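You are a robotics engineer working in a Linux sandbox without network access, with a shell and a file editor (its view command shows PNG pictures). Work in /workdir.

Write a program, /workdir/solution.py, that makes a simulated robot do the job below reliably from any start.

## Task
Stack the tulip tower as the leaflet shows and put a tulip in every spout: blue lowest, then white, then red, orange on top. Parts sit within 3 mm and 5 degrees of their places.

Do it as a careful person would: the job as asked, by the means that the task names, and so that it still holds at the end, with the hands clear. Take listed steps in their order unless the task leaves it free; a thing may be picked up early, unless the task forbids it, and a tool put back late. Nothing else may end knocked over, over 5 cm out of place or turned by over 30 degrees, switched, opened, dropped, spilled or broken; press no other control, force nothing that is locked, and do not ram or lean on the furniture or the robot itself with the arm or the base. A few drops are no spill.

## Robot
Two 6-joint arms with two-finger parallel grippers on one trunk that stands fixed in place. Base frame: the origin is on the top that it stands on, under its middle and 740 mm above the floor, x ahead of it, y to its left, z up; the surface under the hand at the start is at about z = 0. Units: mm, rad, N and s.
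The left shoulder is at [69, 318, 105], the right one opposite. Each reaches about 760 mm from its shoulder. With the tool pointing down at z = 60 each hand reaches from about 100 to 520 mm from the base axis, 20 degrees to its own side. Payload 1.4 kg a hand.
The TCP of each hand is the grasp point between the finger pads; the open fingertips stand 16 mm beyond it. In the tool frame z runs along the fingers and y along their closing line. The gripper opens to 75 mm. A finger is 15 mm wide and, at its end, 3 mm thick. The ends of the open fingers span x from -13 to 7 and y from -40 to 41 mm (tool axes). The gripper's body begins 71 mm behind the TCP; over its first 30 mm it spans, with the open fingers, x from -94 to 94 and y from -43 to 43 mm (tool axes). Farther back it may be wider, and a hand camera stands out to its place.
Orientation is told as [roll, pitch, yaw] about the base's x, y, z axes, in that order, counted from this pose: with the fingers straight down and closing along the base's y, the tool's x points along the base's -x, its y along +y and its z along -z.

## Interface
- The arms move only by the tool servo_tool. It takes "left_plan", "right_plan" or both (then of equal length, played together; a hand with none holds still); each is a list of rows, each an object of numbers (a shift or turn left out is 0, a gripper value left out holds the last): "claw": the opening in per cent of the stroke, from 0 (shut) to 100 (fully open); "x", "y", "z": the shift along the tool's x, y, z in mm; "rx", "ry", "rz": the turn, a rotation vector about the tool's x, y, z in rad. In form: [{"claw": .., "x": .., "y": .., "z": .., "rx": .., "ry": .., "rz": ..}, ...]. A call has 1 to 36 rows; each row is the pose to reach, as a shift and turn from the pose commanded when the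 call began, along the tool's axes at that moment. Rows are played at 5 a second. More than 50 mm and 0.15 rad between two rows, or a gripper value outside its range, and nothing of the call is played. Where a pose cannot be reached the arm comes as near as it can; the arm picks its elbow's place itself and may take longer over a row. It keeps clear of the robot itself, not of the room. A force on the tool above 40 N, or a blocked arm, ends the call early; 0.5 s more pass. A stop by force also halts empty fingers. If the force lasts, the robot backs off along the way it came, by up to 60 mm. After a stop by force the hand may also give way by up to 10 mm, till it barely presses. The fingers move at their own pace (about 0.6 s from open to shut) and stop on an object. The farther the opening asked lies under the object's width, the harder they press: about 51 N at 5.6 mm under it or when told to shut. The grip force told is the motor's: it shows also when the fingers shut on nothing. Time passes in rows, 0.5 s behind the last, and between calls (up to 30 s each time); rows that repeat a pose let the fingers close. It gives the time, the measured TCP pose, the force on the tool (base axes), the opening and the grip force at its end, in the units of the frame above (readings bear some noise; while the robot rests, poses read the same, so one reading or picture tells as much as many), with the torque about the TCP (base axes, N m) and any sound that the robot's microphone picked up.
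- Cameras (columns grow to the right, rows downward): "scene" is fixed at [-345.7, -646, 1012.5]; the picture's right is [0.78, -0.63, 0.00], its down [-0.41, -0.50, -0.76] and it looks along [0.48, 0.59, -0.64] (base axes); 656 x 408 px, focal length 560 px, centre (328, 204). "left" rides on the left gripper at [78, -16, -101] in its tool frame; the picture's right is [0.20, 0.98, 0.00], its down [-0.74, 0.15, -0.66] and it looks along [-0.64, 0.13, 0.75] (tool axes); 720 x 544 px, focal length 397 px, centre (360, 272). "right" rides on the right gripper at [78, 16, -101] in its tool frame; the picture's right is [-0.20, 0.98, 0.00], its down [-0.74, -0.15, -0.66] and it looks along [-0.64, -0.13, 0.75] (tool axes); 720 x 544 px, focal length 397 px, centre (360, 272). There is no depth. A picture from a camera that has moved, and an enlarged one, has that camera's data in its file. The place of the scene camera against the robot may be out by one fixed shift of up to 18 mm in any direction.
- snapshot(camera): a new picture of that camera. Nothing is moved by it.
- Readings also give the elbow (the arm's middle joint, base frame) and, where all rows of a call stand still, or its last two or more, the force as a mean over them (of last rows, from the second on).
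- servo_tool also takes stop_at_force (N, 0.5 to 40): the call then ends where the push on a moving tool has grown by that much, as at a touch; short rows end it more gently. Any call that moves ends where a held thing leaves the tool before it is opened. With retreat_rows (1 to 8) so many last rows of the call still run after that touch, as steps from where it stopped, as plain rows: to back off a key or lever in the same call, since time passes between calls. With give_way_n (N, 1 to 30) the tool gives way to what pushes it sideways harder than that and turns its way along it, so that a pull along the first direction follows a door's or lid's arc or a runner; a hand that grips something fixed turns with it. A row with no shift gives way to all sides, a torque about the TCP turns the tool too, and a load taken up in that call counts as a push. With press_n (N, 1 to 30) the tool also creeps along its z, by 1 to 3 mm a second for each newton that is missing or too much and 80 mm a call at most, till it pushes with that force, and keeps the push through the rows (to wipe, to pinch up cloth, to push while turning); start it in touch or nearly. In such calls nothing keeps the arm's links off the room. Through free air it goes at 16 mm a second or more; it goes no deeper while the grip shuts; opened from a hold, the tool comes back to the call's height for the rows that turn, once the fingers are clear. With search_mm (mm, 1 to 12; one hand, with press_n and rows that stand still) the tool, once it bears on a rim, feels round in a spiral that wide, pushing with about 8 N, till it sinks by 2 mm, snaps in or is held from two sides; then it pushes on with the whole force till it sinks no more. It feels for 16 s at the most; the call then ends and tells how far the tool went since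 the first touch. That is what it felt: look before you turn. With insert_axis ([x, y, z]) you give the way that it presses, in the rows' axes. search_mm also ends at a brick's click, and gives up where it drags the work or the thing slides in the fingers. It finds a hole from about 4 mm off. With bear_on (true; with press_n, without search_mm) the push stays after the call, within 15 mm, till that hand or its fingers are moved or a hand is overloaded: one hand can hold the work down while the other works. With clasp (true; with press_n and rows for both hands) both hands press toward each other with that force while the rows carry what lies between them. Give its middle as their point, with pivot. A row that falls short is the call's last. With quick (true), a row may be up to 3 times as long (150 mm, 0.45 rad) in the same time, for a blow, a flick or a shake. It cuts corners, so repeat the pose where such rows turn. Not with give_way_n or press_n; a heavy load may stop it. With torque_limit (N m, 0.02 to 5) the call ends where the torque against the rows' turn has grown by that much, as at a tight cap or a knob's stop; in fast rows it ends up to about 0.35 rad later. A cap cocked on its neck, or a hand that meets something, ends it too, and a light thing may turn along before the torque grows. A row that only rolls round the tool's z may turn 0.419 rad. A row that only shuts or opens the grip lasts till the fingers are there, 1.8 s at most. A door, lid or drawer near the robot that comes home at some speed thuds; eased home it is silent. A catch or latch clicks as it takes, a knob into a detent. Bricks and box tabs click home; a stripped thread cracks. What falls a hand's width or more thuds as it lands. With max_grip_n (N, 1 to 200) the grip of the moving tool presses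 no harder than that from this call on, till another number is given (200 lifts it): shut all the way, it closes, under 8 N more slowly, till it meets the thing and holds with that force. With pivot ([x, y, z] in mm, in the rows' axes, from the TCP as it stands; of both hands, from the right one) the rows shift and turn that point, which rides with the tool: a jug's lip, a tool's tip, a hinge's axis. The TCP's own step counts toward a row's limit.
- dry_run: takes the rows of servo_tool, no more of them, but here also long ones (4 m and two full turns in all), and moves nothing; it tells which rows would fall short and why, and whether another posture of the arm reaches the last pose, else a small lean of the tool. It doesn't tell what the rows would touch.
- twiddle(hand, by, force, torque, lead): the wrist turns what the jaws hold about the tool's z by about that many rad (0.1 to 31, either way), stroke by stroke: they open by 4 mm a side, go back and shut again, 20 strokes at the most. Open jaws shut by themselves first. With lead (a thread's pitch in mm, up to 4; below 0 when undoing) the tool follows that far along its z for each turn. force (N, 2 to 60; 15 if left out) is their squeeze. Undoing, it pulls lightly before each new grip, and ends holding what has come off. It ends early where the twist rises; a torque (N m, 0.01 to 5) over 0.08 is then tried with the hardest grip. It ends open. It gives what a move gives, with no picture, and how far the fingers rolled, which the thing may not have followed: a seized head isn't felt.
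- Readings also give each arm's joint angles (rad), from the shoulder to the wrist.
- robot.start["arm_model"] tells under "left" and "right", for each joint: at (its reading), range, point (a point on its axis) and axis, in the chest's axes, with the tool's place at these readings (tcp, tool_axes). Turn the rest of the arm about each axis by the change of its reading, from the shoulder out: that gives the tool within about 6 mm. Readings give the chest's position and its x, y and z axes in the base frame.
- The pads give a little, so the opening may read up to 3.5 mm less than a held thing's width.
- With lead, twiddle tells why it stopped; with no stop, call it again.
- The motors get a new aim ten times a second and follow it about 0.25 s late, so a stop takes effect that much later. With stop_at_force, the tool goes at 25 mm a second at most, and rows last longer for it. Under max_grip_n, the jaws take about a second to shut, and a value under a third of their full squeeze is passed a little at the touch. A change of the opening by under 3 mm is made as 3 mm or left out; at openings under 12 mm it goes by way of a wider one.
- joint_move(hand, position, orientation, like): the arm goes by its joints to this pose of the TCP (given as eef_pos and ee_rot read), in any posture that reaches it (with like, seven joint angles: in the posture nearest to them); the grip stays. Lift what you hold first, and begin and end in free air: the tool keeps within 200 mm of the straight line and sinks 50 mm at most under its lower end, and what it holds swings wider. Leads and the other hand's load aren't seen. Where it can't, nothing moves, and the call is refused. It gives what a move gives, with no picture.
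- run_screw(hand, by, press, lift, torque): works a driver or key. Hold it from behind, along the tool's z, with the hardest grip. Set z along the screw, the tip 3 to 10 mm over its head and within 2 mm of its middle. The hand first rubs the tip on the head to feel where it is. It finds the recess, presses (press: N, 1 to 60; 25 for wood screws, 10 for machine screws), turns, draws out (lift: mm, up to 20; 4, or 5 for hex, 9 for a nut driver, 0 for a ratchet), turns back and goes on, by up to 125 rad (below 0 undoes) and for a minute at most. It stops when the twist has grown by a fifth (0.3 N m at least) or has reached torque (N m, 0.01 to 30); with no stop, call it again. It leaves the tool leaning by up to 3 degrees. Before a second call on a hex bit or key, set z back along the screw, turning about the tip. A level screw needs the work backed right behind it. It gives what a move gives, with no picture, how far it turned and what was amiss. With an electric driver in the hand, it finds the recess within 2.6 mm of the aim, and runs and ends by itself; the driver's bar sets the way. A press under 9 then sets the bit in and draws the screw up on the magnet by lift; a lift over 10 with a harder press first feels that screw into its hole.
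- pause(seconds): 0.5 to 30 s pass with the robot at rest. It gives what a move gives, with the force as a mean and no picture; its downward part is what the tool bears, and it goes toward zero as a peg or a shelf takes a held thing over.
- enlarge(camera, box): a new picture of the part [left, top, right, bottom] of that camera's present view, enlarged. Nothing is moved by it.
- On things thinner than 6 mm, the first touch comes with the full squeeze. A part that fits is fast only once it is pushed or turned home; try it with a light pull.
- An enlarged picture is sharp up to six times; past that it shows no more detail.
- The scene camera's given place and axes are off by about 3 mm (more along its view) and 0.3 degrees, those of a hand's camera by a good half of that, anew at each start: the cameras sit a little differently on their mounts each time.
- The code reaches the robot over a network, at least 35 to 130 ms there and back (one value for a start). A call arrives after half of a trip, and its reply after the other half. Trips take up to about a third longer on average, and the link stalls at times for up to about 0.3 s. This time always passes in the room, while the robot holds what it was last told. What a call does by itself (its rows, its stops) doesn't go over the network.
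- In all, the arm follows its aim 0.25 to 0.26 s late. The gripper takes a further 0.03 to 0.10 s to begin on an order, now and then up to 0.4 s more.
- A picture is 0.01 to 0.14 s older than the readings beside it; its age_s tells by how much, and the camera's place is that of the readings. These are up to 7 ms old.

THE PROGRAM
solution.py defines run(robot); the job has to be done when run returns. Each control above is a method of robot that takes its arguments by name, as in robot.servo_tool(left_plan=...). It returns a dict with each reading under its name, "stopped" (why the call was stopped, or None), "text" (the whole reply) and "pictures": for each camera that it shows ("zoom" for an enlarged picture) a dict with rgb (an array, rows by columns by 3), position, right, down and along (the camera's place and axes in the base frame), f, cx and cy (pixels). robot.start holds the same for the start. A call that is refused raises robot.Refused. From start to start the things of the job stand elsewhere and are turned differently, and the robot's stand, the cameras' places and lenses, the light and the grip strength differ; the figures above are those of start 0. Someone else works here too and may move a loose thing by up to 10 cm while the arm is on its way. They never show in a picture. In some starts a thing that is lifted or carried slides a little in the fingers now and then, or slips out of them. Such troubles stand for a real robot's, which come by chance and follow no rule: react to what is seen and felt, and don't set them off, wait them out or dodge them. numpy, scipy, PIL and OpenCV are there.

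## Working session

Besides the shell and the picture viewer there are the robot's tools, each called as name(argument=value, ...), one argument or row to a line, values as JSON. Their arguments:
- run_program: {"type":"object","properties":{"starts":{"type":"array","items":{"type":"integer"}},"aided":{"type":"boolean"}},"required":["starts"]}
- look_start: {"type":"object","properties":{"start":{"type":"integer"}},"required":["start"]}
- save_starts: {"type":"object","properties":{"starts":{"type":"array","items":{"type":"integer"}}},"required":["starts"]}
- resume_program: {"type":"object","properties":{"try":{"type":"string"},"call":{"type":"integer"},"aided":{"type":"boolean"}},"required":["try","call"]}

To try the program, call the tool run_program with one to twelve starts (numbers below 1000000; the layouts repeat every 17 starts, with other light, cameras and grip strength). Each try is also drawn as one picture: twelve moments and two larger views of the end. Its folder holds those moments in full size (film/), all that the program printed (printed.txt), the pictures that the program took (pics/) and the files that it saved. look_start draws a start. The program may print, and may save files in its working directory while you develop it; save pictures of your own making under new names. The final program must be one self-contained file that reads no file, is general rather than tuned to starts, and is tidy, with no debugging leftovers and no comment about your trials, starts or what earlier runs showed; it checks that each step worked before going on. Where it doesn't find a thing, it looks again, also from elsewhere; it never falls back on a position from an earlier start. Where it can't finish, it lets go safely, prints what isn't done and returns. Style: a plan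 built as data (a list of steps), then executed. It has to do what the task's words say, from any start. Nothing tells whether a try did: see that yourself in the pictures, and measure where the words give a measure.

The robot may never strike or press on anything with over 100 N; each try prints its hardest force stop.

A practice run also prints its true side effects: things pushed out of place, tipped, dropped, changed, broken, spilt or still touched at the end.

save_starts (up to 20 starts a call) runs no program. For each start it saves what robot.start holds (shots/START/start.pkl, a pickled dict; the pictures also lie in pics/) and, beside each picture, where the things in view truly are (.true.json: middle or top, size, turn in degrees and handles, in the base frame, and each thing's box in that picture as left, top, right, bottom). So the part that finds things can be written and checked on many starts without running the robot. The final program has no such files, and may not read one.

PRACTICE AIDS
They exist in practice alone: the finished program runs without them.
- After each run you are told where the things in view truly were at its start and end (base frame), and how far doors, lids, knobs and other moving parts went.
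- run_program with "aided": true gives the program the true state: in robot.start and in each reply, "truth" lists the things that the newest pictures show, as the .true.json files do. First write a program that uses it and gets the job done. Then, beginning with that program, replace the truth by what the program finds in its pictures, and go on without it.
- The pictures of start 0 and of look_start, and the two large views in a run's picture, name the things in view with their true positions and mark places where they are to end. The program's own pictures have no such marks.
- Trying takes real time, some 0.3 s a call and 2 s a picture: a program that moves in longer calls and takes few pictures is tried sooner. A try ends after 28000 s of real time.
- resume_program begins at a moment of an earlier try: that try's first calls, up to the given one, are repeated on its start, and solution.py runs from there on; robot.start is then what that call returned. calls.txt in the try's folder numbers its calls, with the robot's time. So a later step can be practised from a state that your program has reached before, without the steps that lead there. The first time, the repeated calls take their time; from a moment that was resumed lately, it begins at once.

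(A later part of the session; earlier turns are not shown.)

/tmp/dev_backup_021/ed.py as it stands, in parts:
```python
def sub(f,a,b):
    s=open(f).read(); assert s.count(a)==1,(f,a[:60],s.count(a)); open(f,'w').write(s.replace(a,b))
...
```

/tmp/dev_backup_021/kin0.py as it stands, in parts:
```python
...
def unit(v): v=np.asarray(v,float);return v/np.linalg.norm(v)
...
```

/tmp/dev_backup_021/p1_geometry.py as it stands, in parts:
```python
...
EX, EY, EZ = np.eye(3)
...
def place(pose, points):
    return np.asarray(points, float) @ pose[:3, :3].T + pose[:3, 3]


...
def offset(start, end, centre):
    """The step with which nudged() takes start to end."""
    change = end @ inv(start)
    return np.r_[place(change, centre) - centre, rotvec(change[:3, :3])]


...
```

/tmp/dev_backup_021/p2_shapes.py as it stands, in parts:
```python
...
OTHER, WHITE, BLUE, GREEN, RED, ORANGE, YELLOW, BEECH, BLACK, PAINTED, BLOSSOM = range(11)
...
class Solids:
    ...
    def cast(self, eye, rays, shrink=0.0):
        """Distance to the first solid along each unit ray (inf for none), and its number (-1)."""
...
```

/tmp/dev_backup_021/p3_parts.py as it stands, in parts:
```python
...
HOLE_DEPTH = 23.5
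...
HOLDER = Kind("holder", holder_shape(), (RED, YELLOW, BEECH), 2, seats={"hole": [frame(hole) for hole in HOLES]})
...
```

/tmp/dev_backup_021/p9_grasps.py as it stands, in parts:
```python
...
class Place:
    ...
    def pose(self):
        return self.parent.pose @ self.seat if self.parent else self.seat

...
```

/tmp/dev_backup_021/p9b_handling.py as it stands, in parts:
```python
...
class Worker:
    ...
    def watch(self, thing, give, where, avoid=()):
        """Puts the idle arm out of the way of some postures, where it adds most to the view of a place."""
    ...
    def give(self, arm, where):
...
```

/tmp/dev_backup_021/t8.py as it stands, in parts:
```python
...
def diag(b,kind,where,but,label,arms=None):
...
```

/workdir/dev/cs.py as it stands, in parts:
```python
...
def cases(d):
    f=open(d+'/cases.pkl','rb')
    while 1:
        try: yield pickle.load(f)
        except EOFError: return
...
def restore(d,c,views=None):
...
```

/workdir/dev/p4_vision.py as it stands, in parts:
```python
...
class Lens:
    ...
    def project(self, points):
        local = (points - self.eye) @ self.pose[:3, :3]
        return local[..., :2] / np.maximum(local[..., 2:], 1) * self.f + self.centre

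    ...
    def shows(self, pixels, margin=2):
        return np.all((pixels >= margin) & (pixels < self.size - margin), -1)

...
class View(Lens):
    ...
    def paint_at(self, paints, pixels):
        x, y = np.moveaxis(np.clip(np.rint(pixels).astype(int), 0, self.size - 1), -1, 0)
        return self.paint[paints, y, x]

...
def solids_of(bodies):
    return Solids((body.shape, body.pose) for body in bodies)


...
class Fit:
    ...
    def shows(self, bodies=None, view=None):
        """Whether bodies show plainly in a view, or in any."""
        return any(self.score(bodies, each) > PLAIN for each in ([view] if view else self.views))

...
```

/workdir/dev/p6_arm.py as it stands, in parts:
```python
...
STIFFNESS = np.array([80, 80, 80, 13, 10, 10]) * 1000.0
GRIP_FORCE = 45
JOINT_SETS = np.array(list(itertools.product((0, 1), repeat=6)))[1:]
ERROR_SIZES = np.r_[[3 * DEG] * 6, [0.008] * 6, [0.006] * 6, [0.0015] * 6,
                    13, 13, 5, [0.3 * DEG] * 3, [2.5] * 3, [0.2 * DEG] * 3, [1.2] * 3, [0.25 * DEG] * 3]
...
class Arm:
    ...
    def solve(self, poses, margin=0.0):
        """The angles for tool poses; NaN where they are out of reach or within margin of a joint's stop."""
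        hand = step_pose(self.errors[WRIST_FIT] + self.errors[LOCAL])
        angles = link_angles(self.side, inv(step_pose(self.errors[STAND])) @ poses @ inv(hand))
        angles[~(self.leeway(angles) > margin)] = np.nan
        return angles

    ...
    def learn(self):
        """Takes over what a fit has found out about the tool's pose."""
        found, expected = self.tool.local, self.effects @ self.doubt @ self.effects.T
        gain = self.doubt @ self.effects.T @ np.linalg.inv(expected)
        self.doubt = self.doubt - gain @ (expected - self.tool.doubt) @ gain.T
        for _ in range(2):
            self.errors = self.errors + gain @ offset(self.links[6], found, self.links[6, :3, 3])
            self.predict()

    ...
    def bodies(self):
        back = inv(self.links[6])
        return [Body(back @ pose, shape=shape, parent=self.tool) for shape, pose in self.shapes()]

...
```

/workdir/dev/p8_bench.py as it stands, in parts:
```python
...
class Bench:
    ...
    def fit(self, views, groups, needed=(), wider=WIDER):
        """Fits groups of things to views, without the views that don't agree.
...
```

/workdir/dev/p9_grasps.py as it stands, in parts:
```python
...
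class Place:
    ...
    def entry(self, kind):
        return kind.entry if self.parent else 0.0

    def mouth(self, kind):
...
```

```bash
cd /workdir/dev; cat p9b_handling.py p9c_plan.py z_dev.py x5.py ed.py t7.py t14.py
```

```text
# ---------------------------------------------------------------- taking and setting down

ABOVE, OVERSHOOT = 6.0, 2.5


def misfit(thing, where):
    """How far a thing's foot is from a place across the way out and along it, and the angle between their axes."""
    gap = thing.pose[:3, 3] - where.pose[:3, 3]
    return norm(np.cross(gap, where.up)), gap @ where.up, angle_between(thing.pose[:3, 2], where.pose[:3, 2])


def tool_for(thing, where, turn, height):
    """The tool's pose that holds a thing at a height over a place."""
    return shifted(where.pose, where.up * height) @ turn @ inv(thing.local)


@contextlib.contextmanager
def backing_off(arm, refuge, opening=None):
    """After trouble in a tight place the tool goes straight to the pose that refuge gives."""
    try:
        yield
    except Trouble:
        with contextlib.suppress(Trouble):
            arm.jaws(opening or arm.gap)
            arm.glide(refuge(), 5, free=False, least=0.1)
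        raise


class Worker:
    """Takes things and sets them down, and checks each part of that by eye or by feel."""

    def __init__(self, bench):
        self.bench, self.planner = bench, Planner(bench)
        self.source = self.target = None

    def look(self, arm, needed, watched=None, radius=95):
        """Measures things and all about them with a hand's camera, and with the other two if they watch a point.

        Gives the fit if the needed things show.
        """
        bench = self.bench
        views = [bench.picture(arm.lens)]
        if watched is not None:
            views += [bench.picture(lens, watched, radius) for lens in (bench.other(arm).lens, bench.scene)]
        rest = [thing for thing in bench.things if thing not in (arm.load, bench.leaflet)]
        return bench.fit(views, [rest] + [[arm.load]] * bool(arm.load), needed)

    def watch(self, thing, give, where, avoid=()):
        """Puts the idle arm out of the way of some postures, where it adds most to the view of a place."""
        bench, arm, kind = self.bench, give.arm, thing.kind
        links = arm.frames(give.postures[1])[0]
        company = arm_shapes(arm.side, links, kind.width) + [(thing.shape, links[6] @ inv(give.grip))]
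        points = place(along(where.pose[:3, 3], where.up), [
            out * (0.7 * kind.width + 3) + EZ * (where.entry(kind) + z) for out in ring(8) for z in (-8, 8, 24, 40)])

        def merit(lens, solids):
            known = 0.05 * np.eye(3)
            for each in (lens, bench.scene, arm.lens.at(links[6] @ arm.camera.local)):
                sight = unit(points.mean(0) - each.eye)
                known += each.sees(points, solids).mean() * (np.eye(3) - np.outer(sight, sight))
            return -np.log(np.trace(np.linalg.inv(known))) / 2

        bench.station(bench.other(arm), merit, [points.mean(0)], [*avoid, *give.postures], company)

    def take(self, thing, access):
        bench, arm, kind = self.bench, access.arm, thing.kind
        where = Place(thing.parent, thing.local if thing.seat is None else thing.seat)
        arm.jaws(kind.opening)
        bench.move(arm, access.postures[2:])
        views = self.sight(arm, thing, where)
        if kind.is_tulip:
            bench.read_colours([thing], views)
            if thing.kind is not kind or thing not in bench.things:
                raise Trouble(f"what was taken for a {kind.name} is none")
        start = arm.tool.pose
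        with backing_off(arm, lambda: start, kind.opening):
            for share in (0,) if where.parent else (0.55, 0):
                arm.glide(thing.pose @ access.turn @ access.grip @ frame(share * access.back), 7)
                self.sight(arm, thing, where)
            goal = thing.pose @ access.turn @ access.grip
            arm.settle(goal, goal[:3, 3], 2.5)
            arm.jaws(0)
            if abs(arm.gap - kind.width) > 4:
                raise Trouble(f"the grip on the {kind.name} is amiss")
        thing.local = thing.local @ access.turn
        bench.attach(thing, arm)
        self.source, lifted = where, shifted(arm.tool.pose, where.up * (where.entry(kind) + CLEAR))
        with backing_off(arm, lambda: lifted):
            arm.glide(lifted, 5, free=False, least=0.8)

    def sight(self, arm, thing, where):
        """The views of a thing that is to be taken; if it doesn't show, it or what it stands on is missing."""
        root = thing.chain()[-1]
        fit = self.look(arm, [root])
        if not fit or fit.denies([thing]):
            gone = thing if fit else root
            self.bench.lose(gone, [where] * (gone is not root))
            raise Trouble(f"the {gone.kind.name} is not where it was")
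        return fit.views

    def give(self, arm, where):
        bench, thing = self.bench, arm.load
        kind, entry = thing.kind, where.entry(thing.kind)
        self.target = where
        for _ in range(3):
            access, = self.planner.options(thing, where, arm)
            if access.cost == np.inf:
                raise Trouble(f"the {kind.name} can't be set down as it is held")
            bench.move(arm, access.postures[1:2])
            self.watch(thing, access, where)
            self.measure(arm, where)
            if norm(offset(inv(access.grip), thing.local, np.zeros(3)) * (1, 1, 1, 60, 60, 60)) < 5:
                break

        def raised():
            return shifted(arm.tool.pose, where.up * (entry + CLEAR - misfit(thing, where)[1]))

        with backing_off(arm, raised):
            self.insert(arm, where, access.turn)
        arm.jaws(kind.opening)
        bench.put(thing, where)
        away = arm.tool.pose @ frame(access.back)
        with contextlib.suppress(Trouble), backing_off(arm, lambda: away):
            arm.glide(away, 7, least=0.5)
        self.confirm(thing, where, arm)

    def measure(self, arm, where):
        """How the held thing lies to a place. Over a seat, both have to show."""
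        thing = arm.load
        if not self.look(arm, [thing, where.parent] if where.parent else [], where.mouth(thing.kind)) and where.parent:
            if not self.look(arm, [where.parent], where.mouth(thing.kind)):
                self.bench.lose(where.parent.chain()[-1])
                raise Trouble(f"the {where.parent.kind.name} is not where it was")
            raise Trouble(f"the {thing.kind.name} doesn't show in the hand")
        LOG('   misfit', np.round(misfit(thing, where) * np.array([1, 1, 1 / DEG]), 1))
        return misfit(thing, where)

    def line_up(self, arm, where, turn):
        """Brings the held thing just over a place, and in line with it if that is a seat."""
        thing = arm.load
        height = where.entry(thing.kind) + ABOVE
        arm.glide(tool_for(thing, where, turn, height), 5)
        for _ in range(4 if where.parent else 0):
            across, _, lean = self.measure(arm, where)
            if across > 1.0 or lean > 1.5 * DEG:
                arm.settle(tool_for(thing, where, turn, height), thing.pose[:3, 3], 0.8, where.up)
            if across < 2.0 and lean < 2.5 * DEG:
                break

    def insert(self, arm, where, turn):
        """Pushes the held thing home; if it meets the rim, it is lined up anew."""
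        thing = arm.load
        entry = where.entry(thing.kind)
        for _ in range(4):
            self.line_up(arm, where, turn)
            if entry > 12:
                arm.glide(tool_for(thing, where, turn, entry - 12), 3, free=False)
                LOG('   stage', np.round(misfit(thing, where) * np.array([1, 1, 1 / DEG]), 1))
                if misfit(thing, where)[1] > entry - 5:
                    continue
            for push in (OVERSHOOT, 2 * OVERSHOOT):
                arm.glide(tool_for(thing, where, turn, -push), 3, free=False)
                across, height, _ = self.measure(arm, where)
                if height < (1.8 if where.parent else 3) and (across < 3.5 or not where.parent):
                    return
                if where.parent and height > entry - 2.5:
                    break
        raise Trouble(f"the {thing.kind.name} doesn't go home")

    def confirm(self, thing, where, arm=None):
        """Checks that a thing is at a place, and that it sits well if that is a seat.

        It looks from where the arm is, if one is given, and then from elsewhere.
        """
        bench, shun = self.bench, []
        for viewer in (arm, None):
            bench.put(thing, where)
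            if not viewer:
                viewer = bench.nearest_arm(thing.centre)
                bench.inspect(viewer, thing, shun)
            seen = self.look(viewer, [thing], where.mouth(thing.kind))
            shun.append(viewer.lens.eye)
            LOG('   after', bool(seen), np.round(misfit(thing, where) * np.array([1, 1, 1 / DEG]), 1))
            limits = (3.5, 3, 6.5 * DEG) if thing.kind.is_tulip else (2.5, 2, 3 * DEG)
            if seen and (not where.parent or np.all(np.abs(misfit(thing, where)) < limits)):
                thing.seat = where.seat if where.parent else None
                return
        if not seen:
            bench.lose(thing)
        raise Trouble(f"the {thing.kind.name} {'sits askew' if seen else 'is not where it was left'}")

    def notice_slips(self):
        for arm in self.bench.arms:
            if arm.load and arm.gap < 2:
                near = [where for where in (self.source, self.target) if where and where.parent
                        and norm(where.mouth(arm.load.kind) - arm.load.pose[:3, 3]) < 70]
                print(f"The {arm.load.kind.name} has slipped from the hand.")
                self.bench.lose(arm.load, near)

    def find_missing(self):
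        """Seeks what is missing: in the seats where it might be, on the table near its last place, and everywhere."""
        bench = self.bench
        lenses = [bench.scene] + [arm.lens for arm in bench.arms]
        while bench.clues:
            thing, point, places = bench.clues.pop()
            for where in places:
                if thing not in bench.things:
                    with contextlib.suppress(Trouble):
                        self.confirm(thing, where)
                    bench.clues = [clue for clue in bench.clues if clue[0] is not thing]
            if thing not in bench.things:
                bench.search(SPOTS[norm(SPOTS - point * (1, 1, 0)) < 170], True, lenses)
        bench.search(SPOTS, True, lenses * 2)


# ---------------------------------------------------------------- the plan

@dataclass
class Step:
    """Fill all seats of one sort on a base with things of a kind."""
    kind: Kind
    base: Kind
    seat: str

    def __str__(self):
        return f"{self.kind.name} in every {self.seat} of the {self.base.name}"


STACKING = [Step(LARGE, PLINTH, "top"),
            Step(MEDIUM, LARGE, "top"),
            Step(SMALL, MEDIUM, "top"),
            Step(SPIRE, SMALL, "top")]
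PLAN = STACKING + [Step(TULIPS[BLUE], LARGE, "spout"),
                   Step(TULIPS[WHITE], MEDIUM, "spout"),
                   Step(TULIPS[RED], SMALL, "spout"),
                   Step(TULIPS[ORANGE], SPIRE, "spout")]
PATIENCE, ROUNDS, CRAMPED = 10, 3, 9.0


class Job(Worker):
    """Carries out the steps of the plan, and takes up again what goes wrong."""

    def placed(self, step):
        return [thing for thing in self.bench.all(step.kind)
                if thing.seat is not None and thing.parent.kind is step.base]

    def done(self, step):
        return len(self.placed(step)) == len(step.base.seats[step.seat])

    def making_room(self):
        """The move that takes a part out of the way early if the growing tower would bar it, or None."""
        plinth, seat, foreseen = self.bench.all(PLINTH)[0], np.eye(4), {}
        for step in STACKING:
            seat = seat @ step.base.seats[step.seat][0]
            for thing in self.bench.all(step.kind):
                if not self.done(step):
                    later = Planner(self.bench, foreseen)
                    now, then = (min(access.cost for access in planner.options(thing)) for planner in (self.planner, later))
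                    if then > max(CRAMPED, now + 3):
                        with contextlib.suppress(Trouble):
                            return self.planner.detour([thing], [Place(plinth, seat)], later)
                    foreseen[thing] = plinth.pose @ seat

    def next_move(self, step):
        bench = self.bench
        if not bench.all(step.base) or not bench.all(PLINTH):
            raise Trouble("the tower is missing")
        base = bench.all(step.base)[0]
        places = self.planner.free_places(base, step.seat)
        for arm in bench.arms:
            if arm.load and arm.load.kind is step.kind:
                return self.planner.choose([arm.load], places, arm)
            if arm.load:
                return self.planner.shelve(arm)
        things = [thing for thing in bench.all(step.kind) if thing not in self.placed(step) and len(bench.group(thing)) == 1]
        if not things:
            for holder in bench.all(HOLDER) * step.kind.is_tulip:
                bench.read_holder(holder)
            raise Trouble(f"a {step.kind.name} is missing")
        return self.making_room() or self.planner.choose([thing for thing in things if thing.parent is base] or things, places)

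    def carry(self, thing, take, give, where):
        arm = give.arm
        LOG('ITEM', thing.kind.name, arm.name, round(np.degrees(np.arctan2(give.grip[0,2],-give.grip[2,2]))), '%.0f+%.0f' % (take.cost, give.cost), where.parent and where.parent.kind.name, 'call', self.bench.robot.n, 'cpu %.0f real %.0f' % (time.process_time(), time.time() - T0))
        try:
            if not arm.load:
                self.watch(thing, give, where, take.postures)
                self.take(thing, take)
            self.give(arm, where)
            for each in self.bench.arms:
                each.sore.clear()
        except Trouble:
            self.notice_slips()
            if thing in self.bench.things:
                arm.sore.append((give if arm.load or take.postures is None else take).postures[0])
            raise

    def persist(self, action, finished):
        """Repeats an action till it has finished its work, or has had too much trouble. Tells whether it has."""
        troubles = 0
        while not finished() and troubles < PATIENCE:
            try:
                self.notice_slips()
                action()
            except Trouble as trouble:
                print(f"Trying again, as {trouble}.")
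                LOG('TROUBLE', self.bench.robot.n, trouble)
                troubles += 1
        return finished()

    def survey(self):
        return self.persist(self.bench.survey, lambda: self.bench.surveyed)

    def fulfil(self, step):
        def advance():
            self.find_missing()
            self.carry(*self.next_move(step))

        return self.persist(advance, lambda: self.done(step))

    def audit(self):
        """Looks at the whole tower, and more closely at each of its parts that doesn't show plainly."""
        bench = self.bench
        for plinth in bench.all(PLINTH):
            parts, fit = [thing for thing in bench.group(plinth) if thing.seat is not None], None
            points = np.array([thing.centre for thing in [plinth] + parts])
            with contextlib.suppress(Trouble):
                for arm in bench.arms:
                    bench.station(arm, lambda lens, solids: lens.sees(points, solids, 40).mean()
                                  + bench.scene.sees(points, solids, 40).mean(), [points.mean(0)])
                fit = self.look(bench.arms[0], [plinth], points.mean(0), 200)
            for thing in parts:
                if thing in bench.things and not (fit and fit.shows([thing])):
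                    LOG('AUDIT', thing.kind.name)
                    with contextlib.suppress(Trouble):
                        self.confirm(thing, Place(thing.parent, thing.seat))

    def let_go(self):
        """Sets down what the hands still hold, and takes them clear of the tower."""
        bench = self.bench
        for arm in bench.arms:
            self.persist(lambda: arm.load and self.carry(*self.planner.shelve(arm)), lambda: not arm.load)
        for arm, plinth in itertools.product(bench.arms, bench.all(PLINTH)):
            with contextlib.suppress(Trouble):
                bench.station(arm, lambda lens, _: min(norm((lens.eye - plinth.centre)[:2]), 400) / 400)


def run(robot):
    job = Job(Bench(robot))
    if job.survey():
        for _ in range(ROUNDS):
            if not all(job.fulfil(step) for step in PLAN):
                break
            job.audit()
            if all(job.done(step) for step in PLAN):
                break
    job.let_go()
    undone = [step for step in PLAN if not job.done(step)]
    print("\n".join(f"Not done: {step}." for step in undone) or "The tower is stacked, with a tulip in every spout.")


# ---- development hooks (never part of the final program)
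import pickle, time, os
from PIL import Image
np.set_printoptions(precision=1, suppress=True, linewidth=200)
TIMES, T0 = {}, time.time()
def LOG(*a):
    with open('dev.log', 'a') as f: print(*a, file=f)
class Recorder:
    def __init__(self, robot):
        self._r, self.start, self.Refused, self.n, self.t = robot, robot.start, robot.Refused, 0, 0
        self.f = open('calls.pkl', 'wb'); pickle.dump(robot.start, self.f); self.truth = None
    def __getattr__(self, name):
        def call(**kw):
            t0 = time.time()
            try: r = getattr(self._r, name)(**kw); e = TIMES.setdefault(name + ':' + kw.get('camera', ''), [0, 0]); e[0] += 1; e[1] += time.time() - t0
            except self.Refused as e:
                pickle.dump((name, None, str(e)), self.f); LOG('REFUSED', name, e); raise
            self.n += 1; self.t = r.get('time_s', self.t)
            s = {k: v for k, v in r.items() if k != 'pictures'}
            s['pictures'] = {c: dict(p, rgb=cv2.imencode('.png', np.asarray(p['rgb']), [cv2.IMWRITE_PNG_COMPRESSION, 1])[1]) for c, p in r.get('pictures', {}).items()}
            pickle.dump((name, kw, s), self.f); self.f.flush()
            if r.get('truth'): self.truth = r['truth']
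            if r.get('stopped'): LOG('STOPPED', self.n, r['stopped'])
            return r
        return call
def _draw(view, bodies, others):
    im = np.clip(255 * (view.rgb / 255) ** .8, 0, 255).astype(np.uint8).copy()
    S = solids_of(dict.fromkeys(list(bodies) + list(others)))
    for b in bodies:
        e = Edges(view, b.shape, b.pose, S, 500)
        for p, w in zip(e.pixels, e.weights):
            cv2.circle(im, tuple(np.rint(p * 16).astype(int)), 12, (0, 255, 0) if w > .5 else (255, 0, 255), -1, cv2.LINE_AA, 4)
    return im
_fit = Bench.fit
_count = itertools.count()
DRAW = True
def _dev_fit(self, views, groups, needed=(), **o):
    k = next(_count); t = time.process_time()
    made = []
    init = Fit.__init__
    def spy(f, *a, **kw):
        init(f, *a, **kw); made.append(f)
        sc = lambda b=None, v=None: '%.2f/%d' % (f.tally(b, v)[2] / (f.tally(b, v)[0] + 8), f.tally(b, v)[0])
        txt = ' '.join(v.name[0] + ':' + sc(None, v) for v in views)
        txt += ' | ' + ' '.join(b.kind.name[:5] + ':' + sc([b]) for g in groups for b in g if b in needed or f.denies([b]))
        for a_ in self.arms:
            if a_.tool in f.slots:
                d = offset(f.before[a_.tool][0], a_.tool.local, a_.tool.anchor); txt += ' | %s %s %s' % (a_.name[0], d[:3], d[3:] / DEG) if abs(d[:3]).max() > 2 else ''
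        for b in needed:
            d = offset(f.before[b][0], b.local, b.anchor); txt += ' | %s %s %s' % (b.kind.name[:5], d[:3], d[3:] / DEG) if abs(d * [1, 1, 1, 60, 60, 60]).max() > .7 else ''
        LOG('  fit', k, 'call', getattr(self.robot, 'n', 0), txt, '%.1fs' % (time.process_time() - t))
        if DRAW:
            os.makedirs('fits', exist_ok=True)
            for v in views: Image.fromarray(_draw(v, [b for g in groups for b in g], self.bodies())).save('fits/%03d_%s.jpg' % (k, v.name), quality=85)
    Fit.__init__ = spy
    try: r = _fit(self, views, groups, needed, **o)
    finally: Fit.__init__ = init
    if r is None: LOG('  fit', k, 'REJECTED')
    return r
Bench.fit = _dev_fit
_rec = recognise
def recognise(view, kinds, spot, known, fallen):
    t = time.process_time(); s, k, p = _rec(view, kinds, spot, known, fallen)
    LOG('  recognise', view.name, spot[:2], '%.2f' % s, k and (k.name, p[:3, 3], round(np.degrees(np.arccos(min(1, p[2, 2]))))), '%.1fs' % (time.process_time() - t))
    return s, k, p
KINDS = {k.name: k for k in CHINA + list(TULIPS.values()) + [SOME_TULIP, HOLDER, LEAFLET]}
def dump_world(bench, name='world.pkl'):
    th = bench.things
    pickle.dump(dict(things=[(t.kind.name, t.pose, th.index(t.parent) if t.parent in th else None, t.seat) for t in th],
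                     scene=(bench.scene.camera.local, bench.scene.f), arms=[(a.errors, a.doubt, a.motors, a.way) for a in bench.arms]), open(name, 'wb'))


_run, _survey = run, Bench.survey
BENCH = []
def _dev_survey(self):
    BENCH.append(self)
    try: _survey(self)
    finally: dump_world(self)
Bench.survey = _dev_survey
def run(robot):
    try: _run(Recorder(robot))
    finally:
        dump_world(BENCH[0], 'end.pkl')
        LOG('END cpu %.0f real %.0f' % (time.process_time(), time.time() - T0))
def sub(f,a,b):
    s=open(f).read(); assert s.count(a)==1,(f,a[:60],s.count(a)); open(f,'w').write(s.replace(a,b))
def cut(f,a,b,new=''):
    """replace from the start of a up to (not including) b"""
    s=open(f).read(); assert s.count(a)==1,(f,a[:60],s.count(a)); i=s.index(a); j=len(s) if b is None else s.index(b,i+1); open(f,'w').write(s[:i]+new+s[j:])
"""offline plan feasibility on surveyed worlds"""
from w import *
for d in sys.argv[1:]:
    b=world(d);b.read_holder=lambda h:0;J=Job(b);t=time.time();out=[]
    for step in PLAN:
        for _ in range(14):
            if J.done(step): break
            try: th,take,give,goal=J.next_move(step)
            except Trouble as e:
                out.append('FAIL-'+step.kind.name[:3]);take=None
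                c=[x for x in b.all(step.kind) if x not in J.placed(step)]
                if not c: break
                th=c[0];goal=J.planner.free_places(b.all(step.base)[0],step.seat)[0]
            b.put(th,goal);th.seat=goal.seat if goal.parent else None
            if take: out.append('%s%s%d%s:%.0f+%.0f'%('' if goal.parent and goal.parent.kind is step.base else '>'+th.kind.name[:3]+('h' if goal.parent else 't'),take.arm.name[0].upper(),round(np.degrees(np.arctan2(take.grip[0,2],-take.grip[2,2]))),'d'*(round(take.grip[0,3])>5 and th.kind.is_tulip),take.cost,give.cost))
    print(d.split('start')[1],b.all(PLINTH)[0].pose[:2,3].round(),*out,'%.0fs'%(time.time()-t),flush=True)
from w import *
def raw(arm,poses):
    hand=step_pose(arm.errors[WRIST_FIT]+arm.errors[LOCAL]);return link_angles(arm.side,inv(step_pose(arm.errors[STAND]))@poses@inv(hand))
def build(b,upto):
    J=Job(b)
    for step in PLAN[:upto]:
        for goal in J.planner.free_places(b.all(step.base)[0],step.seat):
            th=[x for x in b.all(step.kind) if x not in J.placed(step)][0];b.put(th,goal);th.seat=goal.seat
def margins(arm,q):
    m=arm.motors_for(q);p=np.cumsum(m[...,1:4],-1);out=20+UPPER_ARM*np.sin(p[...,0])+FOREARM[0]*np.cos(p[...,1])+FOREARM[2]*np.sin(p[...,1])+WRIST*np.cos(p[...,2])
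    lo,hi=np.maximum(arm.limits[0],SAFE_ANGLES[0]),np.minimum(arm.limits[1],SAFE_ANGLES[1])
    return np.nan_to_num(np.c_[np.minimum(m-lo,hi-m)-.02,(out-40)/200],nan=-9),m
if __name__=='__main__':
  b=world('../runs/021_start7');build(b,6);N=72;turns=spin(EZ*np.arange(N)[:,None]*2*np.pi/N);t=b.all(SMALL)[0]
  print(b.arms[0].limits,t.pose[:3,3])
  for seat in t.kind.seats['spout']:
    p=t.pose@seat
    if p[0,2]<0 and p[1,2]>0:
      w=Place(t,seat);print(p[:3,2],p[:3,3])
      for arm in b.arms:
        sp=Space(arm,b.scenery(),38)
        for rise in (40,50):
          for short in (9,0,-15,-28,-40):
            best=[]
            for tilt in range(-60,141,5):
                g=grip_pose(tilt,0,98,short);T=w.pose@turns@g
                Q=np.array([raw(arm,frame(s*w.up)@T) for s in (0,rise)]);M=np.array([margins(arm,q)[0] for q in Q]).min(0);C=np.array([sp.clearance(np.nan_to_num(q)) for q in Q]).min(0)
                S=np.minimum(M.min(1),C/100);j=S.argmax();best.append((S[j],tilt,j*5,M[j],C[j],Q[0,j]))
            best.sort(key=lambda r:-r[0]);r=best[0]
            print(arm.name,rise,short,'%.2f tilt %d turn %d'%r[:3],r[3],'c%.0f'%r[4],r[5],'| tilts ok',[x[1] for x in best if x[0]>0.02])
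```

```bash
cd /workdir/dev; cat > /tmp/e1.py <<'EOF'
from ed import *
sub('p6_arm.py','''        """Takes over what a fit has found out about the tool's pose."""
        found, expected = self.tool.local, self.effects @ self.doubt @ self.effects.T
        gain''','''        """Takes over what a fit has found out about the tool's pose; a surprise puts the earlier lessons in doubt."""
        found, change = self.tool.local, offset(self.links[6], self.tool.local, self.links[6, :3, 3])
        if change @ np.linalg.solve(self.effects @ self.doubt @ self.effects.T, change) > SURPRISE:
            self.doubt = self.doubt + np.diag((0.15 * ERROR_SIZES) ** 2)
        expected = self.effects @ self.doubt @ self.effects.T
        gain''')
sub('p6_arm.py','GRIP_FORCE = 45\n','GRIP_FORCE = 45\nSURPRISE = 25\n')
sub('p9_grasps.py','''        return kind.entry if self.parent else 0.0
''','''        """How deep a kind goes into it."""
        if not self.parent:
            return 0.0
        return HOLE_DEPTH if self.parent.kind is HOLDER else kind.entry
''')
sub('p9b_handling.py','''    def watch(self, thing, give, where, avoid=()):''','''    def watch(self, thing, give, where, avoid=(), insist=True):''')
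sub('p9b_handling.py','''[*avoid, *give.postures], company)''','''[*avoid, *give.postures], company, insist)''')
sub('p9b_handling.py','''            self.watch(thing, access, where)
''','''            with contextlib.suppress(Trouble):
                self.watch(thing, access, where, insist=False)
''')
EOF
python /tmp/e1.py; cat cases.py cs.py f3.py w.py
```

```text
"""python cases.py rundir... : replay and dump every top-level fit as plain data -> rundir/cases.pkl"""
import sys,os,pickle; sys.path.insert(0,'/workdir/dev'); os.makedirs('/tmp/rp',exist_ok=True)
from rp import *
import io,contextlib
for d in [os.path.abspath(x) for x in sys.argv[1:]]:
    cwd=os.getcwd();os.chdir('/tmp/rp')
    ns=load(d);ns['DRAW']=False;R=Replay(d);B=ns['Bench'];old=B.fit;depth=[0];out=open(d+'/cases.pkl','wb')
    V=ns['View'];vi=V.__init__
    def init(s,name,picture,camera): vi(s,name,picture,camera);s.picture=picture
    V.__init__=init
    def fit(b,views,groups,needed=(),**k):
        if depth[0]: return old(b,views,groups,needed,**k)
        th=b.things;tools=[a.tool for a in b.arms]
        par=lambda t:None if t.parent is None else ('t',th.index(t.parent)) if t.parent in th else ('a',tools.index(t.parent))
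        f=sys._getframe(1);names=[]
        while f: names.append(f.f_code.co_name);f=f.f_back
        c=dict(k=int(repr(ns['_count'])[6:-1]),n=R.n,stack=names[:5],things=[(t.kind.name,t.local,t.doubt,t.pivot,par(t),t.seat,t.play) for t in th],
            arms=[(a.errors,a.doubt,a.motors,a.way,a.gap,th.index(a.load) if a.load else None) for a in b.arms],scene=b.scene.camera.local,
            views=[(v.name,dict(v.picture,rgb=cv2.imencode('.png',v.picture['rgb'])[1])) for v in views],groups=[[th.index(t) for t in g] for g in groups],needed=[th.index(t) for t in needed])
        c=pickle.loads(pickle.dumps(c))
        depth[0]=1
        try: r=old(b,views,groups,needed,**k)
        finally: depth[0]=0
        c['ok']=r is not None;pickle.dump(c,out);return r
    B.fit=fit
    with contextlib.redirect_stdout(io.StringIO()):
        try: ns['run'](R)
        except End: print('END',file=sys.stderr)
    out.close();os.chdir(cwd)
from dv import *
KINDS = {k.name: k for k in CHINA + list(TULIPS.values()) + [SOME_TULIP, HOLDER, LEAFLET]}
def cases(d):
    f=open(d+'/cases.pkl','rb')
    while 1:
        try: yield pickle.load(f)
        except EOFError: return
_b={}
def restore(d,c,views=None):
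    if d not in _b:
        class R: start=pickle.load(open(d+'/calls.pkl','rb'))
        _b[d]=Bench(R)
    b=_b[d];b.missing={};b.scene.camera.local=c['scene']
    b.things=[Thing(l,D,KINDS[n].shape,pv,None,pl,KINDS[n],s,None if s is None else seated(KINDS[n],None,s).rest) for n,l,D,pv,p,s,pl in c['things']]
    for t,row in zip(b.things,c['things']):
        p=row[4];t.parent=p and (b.things[p[1]] if p[0]=='t' else b.arms[p[1]].tool)
    b.leaflet=(b.all(LEAFLET) or [None])[0]
    for a,(e,D,m,w,g,l) in zip(b.arms,c['arms']): a.errors,a.doubt,a.motors,a.way,a.gap=e,D,m,w,g;a.aim=m;a.load=None if l is None else b.things[l];a.predict()
    cam=lambda n:Body(np.eye(4),spread(2,0.03),pivot=np.zeros(3),parent=b.scene.camera) if n=='scene' else next(a.camera for a in b.arms if a.name==n)
    if views is None: views=[View(n,dict(p,rgb=cv2.imdecode(p['rgb'],1)),cam(n)) for n,p in c['views']]
    else:
        for v in views: v.camera=cam(v.name)
    return b,views,[[b.things[i] for i in g] for g in c['groups']],[b.things[i] for i in c['needed']]
def case(d,k): return next(c for c in cases(d) if c['k']==k)
from cs import *
import sys
made=[];init=Fit.__init__;imp=Fit.improve
def spy(f,*a): f.n=0;init(f,*a);f.s0=f.score();made.append(f)
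def spy2(f,s): f.n+=1;imp(f,s)
Fit.__init__=spy;Fit.improve=spy2
chis=[];learn=Arm.learn
def lspy(a):
    st=offset(a.links[6],a.tool.local,a.links[6,:3,3]);chis.append(st@np.linalg.inv(a.effects@a.doubt@a.effects.T)@st);learn(a)
Arm.learn=lspy
for d in sys.argv[2:]:
    n=w=0;T=0;chis.clear()
    for c in cases(d):
        if c['k']%int(sys.argv[1]): continue
        b,views,groups,needed=restore(d,c);b.surveyed=True;made.clear();t=time.process_time()
        r=b.fit(views,groups,needed);T+=time.process_time()-t;n+=1;f=made[0];w+=f.n>0
        low=[(x.kind.name[:5],v.name[0],'%.2f/%d'%(f.score(b.group(x),v),f.tally(b.group(x),v)[0])) for v in views for x in b.things if x.parent is None and f.tally(b.group(x),v)[0]>45 and f.score(b.group(x),v)<.3]
        if (r is not None)!=c['ok'] or len(made)>1 or f.score()>f.s0+.01 or low:
            print(d[-11:],c['k'],c['stack'][0:2],'old',c['ok'],'new',r is not None,[v.name[0] for v in r.views] if r else '','%.2f>%.2f'%(f.s0,f.score()),' '.join('%s:%.2f,%.2f'%(v.name[0],f.score(None,v),f.dissent(v)) for v in views),low,flush=True)
    print(d[-11:],'n',n,'wide',w,'%.1fs'%(T/n),'chi',np.percentile(chis,[50,80,95,100]),flush=True)
from dv import *
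KINDS = {k.name: k for k in CHINA + list(TULIPS.values()) + [SOME_TULIP, HOLDER, LEAFLET]}
def world(d):
    s=int(d.split('start')[1])
    class R: start=pickle.load(open(d+'/calls.pkl','rb'))
    b=Bench(R);W=pickle.load(open(d+'/world.pkl','rb'));b.missing={}
    for name,pose,par,seat in W['things']:
        b.things.append(standing(KINDS[name],pose) if par is None else None)
    for k,(name,pose,par,seat) in enumerate(W['things']):
        if par is not None:
            P=b.things[par];seat=min(sum(P.kind.seats.values(),[]),key=lambda s:abs(s-seat).sum());b.things[k]=seated(KINDS[name],P,seat)
    b.leaflet=b.all(LEAFLET)[0];b.scene.camera.local=W['scene'][0]
    for a,(e,D,m,w) in zip(b.arms,W['arms']): a.errors,a.doubt,a.motors,a.way=e,D,m,w;a.aim=m;a.predict()
    return bTraceback (most recent call last):
  File "/tmp/e1.py", line 1, in <module>
    from ed import *
ModuleNotFoundError: No module named 'ed'
```

```bash
cd /workdir/dev; export OMP_NUM_THREADS=1 OPENBLAS_NUM_THREADS=1; PYTHONPATH=. python /tmp/e1.py; cat dv.py; cat > g5.py <<'EOF'
from cs import *
import sys
for d in sys.argv[1:]:
    out=[]
    for c in cases(d):
        if c['stack'][1:3]!=['measure','insert']: continue
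        b,views,groups,needed=restore(d,c);b.surveyed=True
        th=[a.load for a in b.arms if a.load]
        if not th or not th[0].kind.is_tulip or len(needed)<2: continue
        th=th[0];r=b.fit(views,groups,needed)
        if not r: out.append('rej');continue
        solids=solids_of(b.bodies());s=''
        for view in r.views:
            points=place(th.pose,EZ*np.arange(2,15)[:,None])
            which=solids.cast(view.eye,unit(points-view.eye))[1]
            hidden=np.isin(solids.paints[which],(WHITE,BLUE,PAINTED))&view.shows(view.project(points))
            s+='%s%d/%d'%(view.name[0],np.sum(hidden&(view.paint_at(GREEN,view.project(points))>.5)),hidden.sum())
        out.append('%d:%s'%(c['k'],s))
    print(d[-11:],*out,flush=True)
EOF
ls ../runs/*/cases.pkl; (timeout 550 python g5.py ../runs/021_start27 ../runs/021_start0 ../runs/021_start2 > /tmp/g5a.txt & timeout 550 python g5.py ../runs/021_start3 ../runs/021_start7 ../runs/021_start9 > /tmp/g5b.txt; wait); cat /tmp/g5?.txt
```

```text
import glob,pickle,json,time,sys
from PIL import Image
for f in sorted(glob.glob('/workdir/dev/p[0-9]*_*.py'),key=lambda f:f.replace('_','!')): exec(compile(open(f).read(),f,'exec'))
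np.set_printoptions(precision=2,suppress=True,linewidth=200)
def draw(view,items,others=(),sc=1,gain=1):
    im=cv2.resize(np.clip(view.rgb*gain,0,255).astype(np.uint8),None,fx=sc,fy=sc,interpolation=cv2.INTER_CUBIC)
    S=Solids(list(items)+list(others))
    for sh,po in items:
        e=Edges(view,sh,po,S,3000)
        for p,w in zip(e.pixels,e.weights):
            cv2.circle(im,tuple(np.rint(((p+.5)*sc-.5)*16).astype(int)),12,(0,255,0) if w>.5 else (255,0,255),-1,cv2.LINE_AA,4)
    return im
def sheet(ims,out='/tmp/a.png',cols=3,scale=1):
    ims=[cv2.resize(i,None,fx=scale,fy=scale,interpolation=cv2.INTER_AREA) for i in ims]
    h=max(i.shape[0] for i in ims);w=max(i.shape[1] for i in ims);rows=(len(ims)+cols-1)//cols
    W=np.zeros((h*rows,w*cols,3),np.uint8)
    for k,i in enumerate(ims): W[k//cols*h:k//cols*h+i.shape[0],k%cols*w:k%cols*w+i.shape[1]]=i
    Image.fromarray(W).save(out)

def wire(view,items,im=None,gain=1):
    im=np.clip(255*(view.rgb/255)**gain,0,255).astype(np.uint8).copy() if im is None else im
    for sh,po in items:
        for c in sh.corners:
            P=place(po,c)
            if ((P-view.eye)@view.pose[:3,2]).min()<5: continue
            cv2.polylines(im,[cv2.convexHull(np.rint(view.project(P)).astype(np.int32))],True,(0,255,0),1)
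    return im
def loadpic(f):
    p=json.load(open(f[:-4]+'.json'));p['rgb']=np.array(Image.open(f).convert('RGB'));return p
def fixed(p,name='scene'): return View(name,p,Body(camera_pose(p)))
../runs/020_start1/cases.pkl
../runs/020_start22/cases.pkl
../runs/020_start6/cases.pkl
../runs/020_start8/cases.pkl
../runs/021_start0/cases.pkl
../runs/021_start2/cases.pkl
../runs/021_start27/cases.pkl
../runs/021_start3/cases.pkl
../runs/021_start7/cases.pkl
../runs/021_start9/cases.pkl
021_start27 53:l0/13r0/13s0/13 61:l0/0r0/0s0/0 72:l0/0r0/13s0/0 75:l0/0r0/13s0/0 78:l0/0r0/13s0/0 81:l0/0r0/13s0/0 92:l0/0r0/0s0/0 93:l0/0r0/0s0/0 96:l0/0r0/0s0/0 103:r0/13l0/13s0/13
/021_start0
/021_start2 49:l0/0r0/13s0/13 55:l0/13r0/13s0/13 62:r0/6l0/13s0/13 68:r4/13l0/0s0/0 69:r1/13l0/0s0/0 72:r0/13l0/0s0/0 78:l0/6r0/13s0/13 84:l0/0r0/13s0/13 90:r0/0l0/13s0/13 97:r0/13l0/0s0/0 103:l0/0r0/13s0/13 109:l0/0r0/13s0/13 115:r0/0l0/13s0/13 122:r0/13l0/0s0/0 128:l0/0r0/13s0/13
/021_start3 43:l0/9r0/13s0/13 50:r0/13l0/13s0/13 56:l0/13r0/13s0/13 62:r0/13l0/13s0/0 69:l0/0r0/13s0/13 76:r0/7l0/13s0/13 82:l0/13r0/13s0/13 89:r0/0l0/13s0/0 96:l0/0r0/13s0/13 103:r0/9l0/13s0/13 109:l0/13r0/13s0/13 115:r0/0l0/13s0/0 121:r0/0l0/3s0/0
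/021_start7 63:l0/0r0/13s0/0 69:l0/0r0/13s0/13 76:r0/12l0/0s0/13 83:r0/13l0/0s0/0 84:r0/13l0/0s0/0 90:l0/1r0/13s0/0 97:l0/0r0/13s0/13 98:l0/0r0/13s0/13 105:r0/10l0/0s0/13 111:r0/13l0/0s0/13 117:l0/0r0/13s0/13 123:r0/0l0/0s0/13 130:r0/13l0/0s0/13 138:l0/0r0/0s0/0 140:l0/0r0/0s0/0 144:l0/0r0/0s0/0 145:l0/0r0/0s0/0 147:l0/0r0/0s0/0 164:r0/0l0/0 181:r0/0l0/0s0/0
/021_start9 53:r0/8l0/13s0/0 60:l0/7r0/13s0/13 66:l0/13r0/13s0/13 74:r0/13l0/13s0/0 81:l0/0r0/13s0/13 89:r0/7l0/13s0/13 95:l0/13r0/13s0/13 101:r0/13l0/13s0/0 108:l0/0r0/13s0/13 115:r0/0l0/13s0/13 121:l0/13r0/13s0/13 127:r0/0l0/13s0/0 133:l0/0r0/13s0/13
```

```bash
cd /workdir/runs/021_start27; grep -n "ITEM\|TROUBLE\|misfit\|after\|stage" dev.log | sed -n 20,80p | cut -c1-160; grep "fit 5[0-9] \|fit 6[0-4] " dev.log | cut -c1-220
```

```text
91:ITEM spire right 40 1+5 small tier call 167 cpu 60 real 448
95:TROUBLE 173 the spire is not where it was
97:ITEM spire right 48 2+5 small tier call 177 cpu 63 real 470
103:   misfit [ 9.3 27.6  0.4]
105:   misfit [ 2.5 11.6  0.9]
107:   misfit [ 1.9 13.1  1. ]
109:   misfit [1.2 0.8 1.5]
111:   after True [1.3 0.6 0.9]
112:ITEM blue tulip left 30 0+1 large tier call 211 cpu 72 real 559
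116:   misfit [ 6.7 48.7  1.5]
118:   misfit [ 2.5 31.7  0.7]
120:   misfit [ 2.3 38.6  0.3]
122:   misfit [ 0.1 35.9  0.1]
123:   stage [ 1.2 20.3  0.3]
125:   misfit [ 1.5 -0.   0.8]
127:   after True [ 0.4 -0.2  3.3]
128:ITEM blue tulip right 20 2+0 large tier call 256 cpu 81 real 675
132:TROUBLE 263 the holder is not where it was
139:ITEM blue tulip left 20 2+0 large tier call 269 cpu 87 real 707
143:   misfit [ 4.6 43.6  1.2]
145:   misfit [ 5.1 53.5  0.9]
147:   misfit [ 0.7 34.8  0.2]
148:   stage [ 1.8 17.9  0.2]
150:   misfit [ 3.1 -4.2  0.6]
154:   after False [0.8 0.  3.7]
159:   after False [0.9 0.  3.6]
160:TROUBLE 308 the blue tulip is not where it was left
162:ITEM blue tulip left 110 17+10 large tier call 312 cpu 102 real 824
163:TROUBLE 316 no clear way for the left arm
164:ITEM blue tulip left 110 25+10 large tier call 316 cpu 108 real 844
169:   misfit [ 2.3 52.9  0.4]
171:   misfit [ 2.8 53.6  0.8]
173:   misfit [ 2.9 33.2  0.9]
175:   misfit [ 0.8 38.1  0.4]
176:   stage [ 1.5 17.2  0.1]
178:   misfit [0.3 2.7 1.1]
179:TROUBLE 359 the left arm can't reach
180:ITEM blue tulip left 114 0+19 large tier call 359 cpu 118 real 983
182:   misfit [ 1.1 51.3  0.7]
184:   misfit [ 0.9 35.1  0.1]
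185:   stage [ 1.5 18.1  0.2]
187:   misfit [0.1 2.7 0.6]
188:TROUBLE 374 the left arm can't reach
189:ITEM blue tulip left 114 0+59 large tier call 374 cpu 122 real 1020
191:   misfit [ 1.9 51.6  0.7]
193:   misfit [ 1.  35.1  0.3]
194:   stage [ 1.6 17.2  0.1]
196:   misfit [0.4 2.5 1.2]
197:TROUBLE 389 the left arm can't reach
198:ITEM blue tulip left 114 0+181 large tier call 389 cpu 127 real 1058
200:   misfit [ 0.9 50.4  0.8]
202:   misfit [ 0.5 34.8  0.2]
203:   stage [ 0.2 17.7  0. ]
205:   misfit [1.  2.6 1.6]
206:TROUBLE 404 the left arm can't reach
207:ITEM blue tulip left 114 0+2 None call 404 cpu 134 real 1099
209:   misfit [ 5.3 19.1  2.4]
211:   misfit [ 1.  20.4  0.4]
213:   misfit [1.3 2.9 0.2]
215:   after True [ 1.1 -1.   2.2]
216:ITEM blue tulip left 70 8+4 large tier call 429 cpu 140 real 1166
  fit 50 call 230 l:0.77/314 r:0.69/473 s:0.70/716 | large:0.71/277 blue :0.77/339 0.8s
  fit 51 call 241 l:0.78/321 r:0.68/479 s:0.70/717 | large:0.71/245 blue :0.76/343 0.7s
  fit 52 call 246 l:0.78/333 r:0.68/480 s:0.70/717 | large:0.71/275 blue :0.76/343 0.7s
  fit 53 call 251 l:0.73/269 r:0.67/435 s:0.70/674 | large:0.71/291 blue :0.72/217 0.7s
  fit 54 call 256 l:0.76/308 r:0.67/418 s:0.72/615 | blue :0.76/263 | blue  [ 0.6 -0.1 -0.6] [ 0.8  0.1 -0.5] 0.9s
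  fit 55 call 263 r:0.38/351 | holde:0.23/80 yello:0.33/98 | r [6.3 0.5 0.4] [ 0.1 -0.6  0.3] | holde [-4.6  1.2  0. ] [-0.  -0.  -0.2] 0.2s
  fit 55 call 263 r:0.40/348 | holde:0.24/79 yello:0.36/98 | r [6.8 0.5 0.5] [ 0.1 -0.6  0.3] | holde [-5.   1.2  0. ] [-0.  -0.  -0.1] 0.4s
  fit 55 REJECTED
  fit 56 call 274 l:0.80/341 | holde:0.78/87 | holde [ 0.4 -0.8  0. ] [-0.   0.   0.1] 0.2s
  fit 57 call 276 l:0.80/434 | holde:0.79/100 0.2s
  fit 58 call 283 l:0.63/838 r:0.59/695 s:0.76/198 | large:0.46/137 holde:0.35/60 blue :0.80/236 | r [ 3.1 -1.7  0.6] [-0.8 -0.7 -1.6] | blue  [-5.  -1.1  6. ] [-1.4 -0.8  0.5] 0.9s
  fit 59 call 288 l:0.62/882 r:0.60/719 s:0.76/200 | large:0.46/143 holde:0.38/60 red t:0.29/75 blue :0.80/240 | blue  [-0.7 -0.   1.3] [-0.1  0.4  0. ] 0.9s
  fit 60 call 292 l:0.66/893 r:0.60/723 s:0.78/204 | small:0.30/59 large:0.47/149 blue :0.78/240 | blue  [-0.9  0.2  0.5] [ 0.  -0.2  0. ] 0.9s
  fit 61 call 297 l:0.67/873 r:0.52/659 s:0.78/206 | large:0.44/150 yello:0.33/80 blue :0.74/153 | blue  [-0.9  0.4  1.7] [ 0.2 -0.7 -0. ] | large [ 0.2  0.1 -0.1] [-0.   0.2  0.7] 0.9s
  fit 62 call 302 l:0.58/834 r:0.49/640 s:0.70/184 | blue :0.17/154 | blue  [ 0.2 -0.1 -0.2] [-1.5  0.9 -1.4] 0.9s
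  fit 62 call 302 l:0.61/870 r:0.49/642 s:0.70/185 | blue :0.17/155 | blue  [ 0.1 -0.  -0.1] [-1.4  1.1 -1.4] 2.4s
  fit 62 REJECTED
  fit 63 call 305 l:0.64/453 | blue :0.21/55 0.3s
  fit 64 call 308 l:0.65/457 r:0.50/639 s:0.71/184 | blue :0.16/139 0.8s
  fit 64 call 308 l:0.65/457 r:0.50/645 s:0.71/182 | blue :0.16/139 2.3s
  fit 64 REJECTED
```

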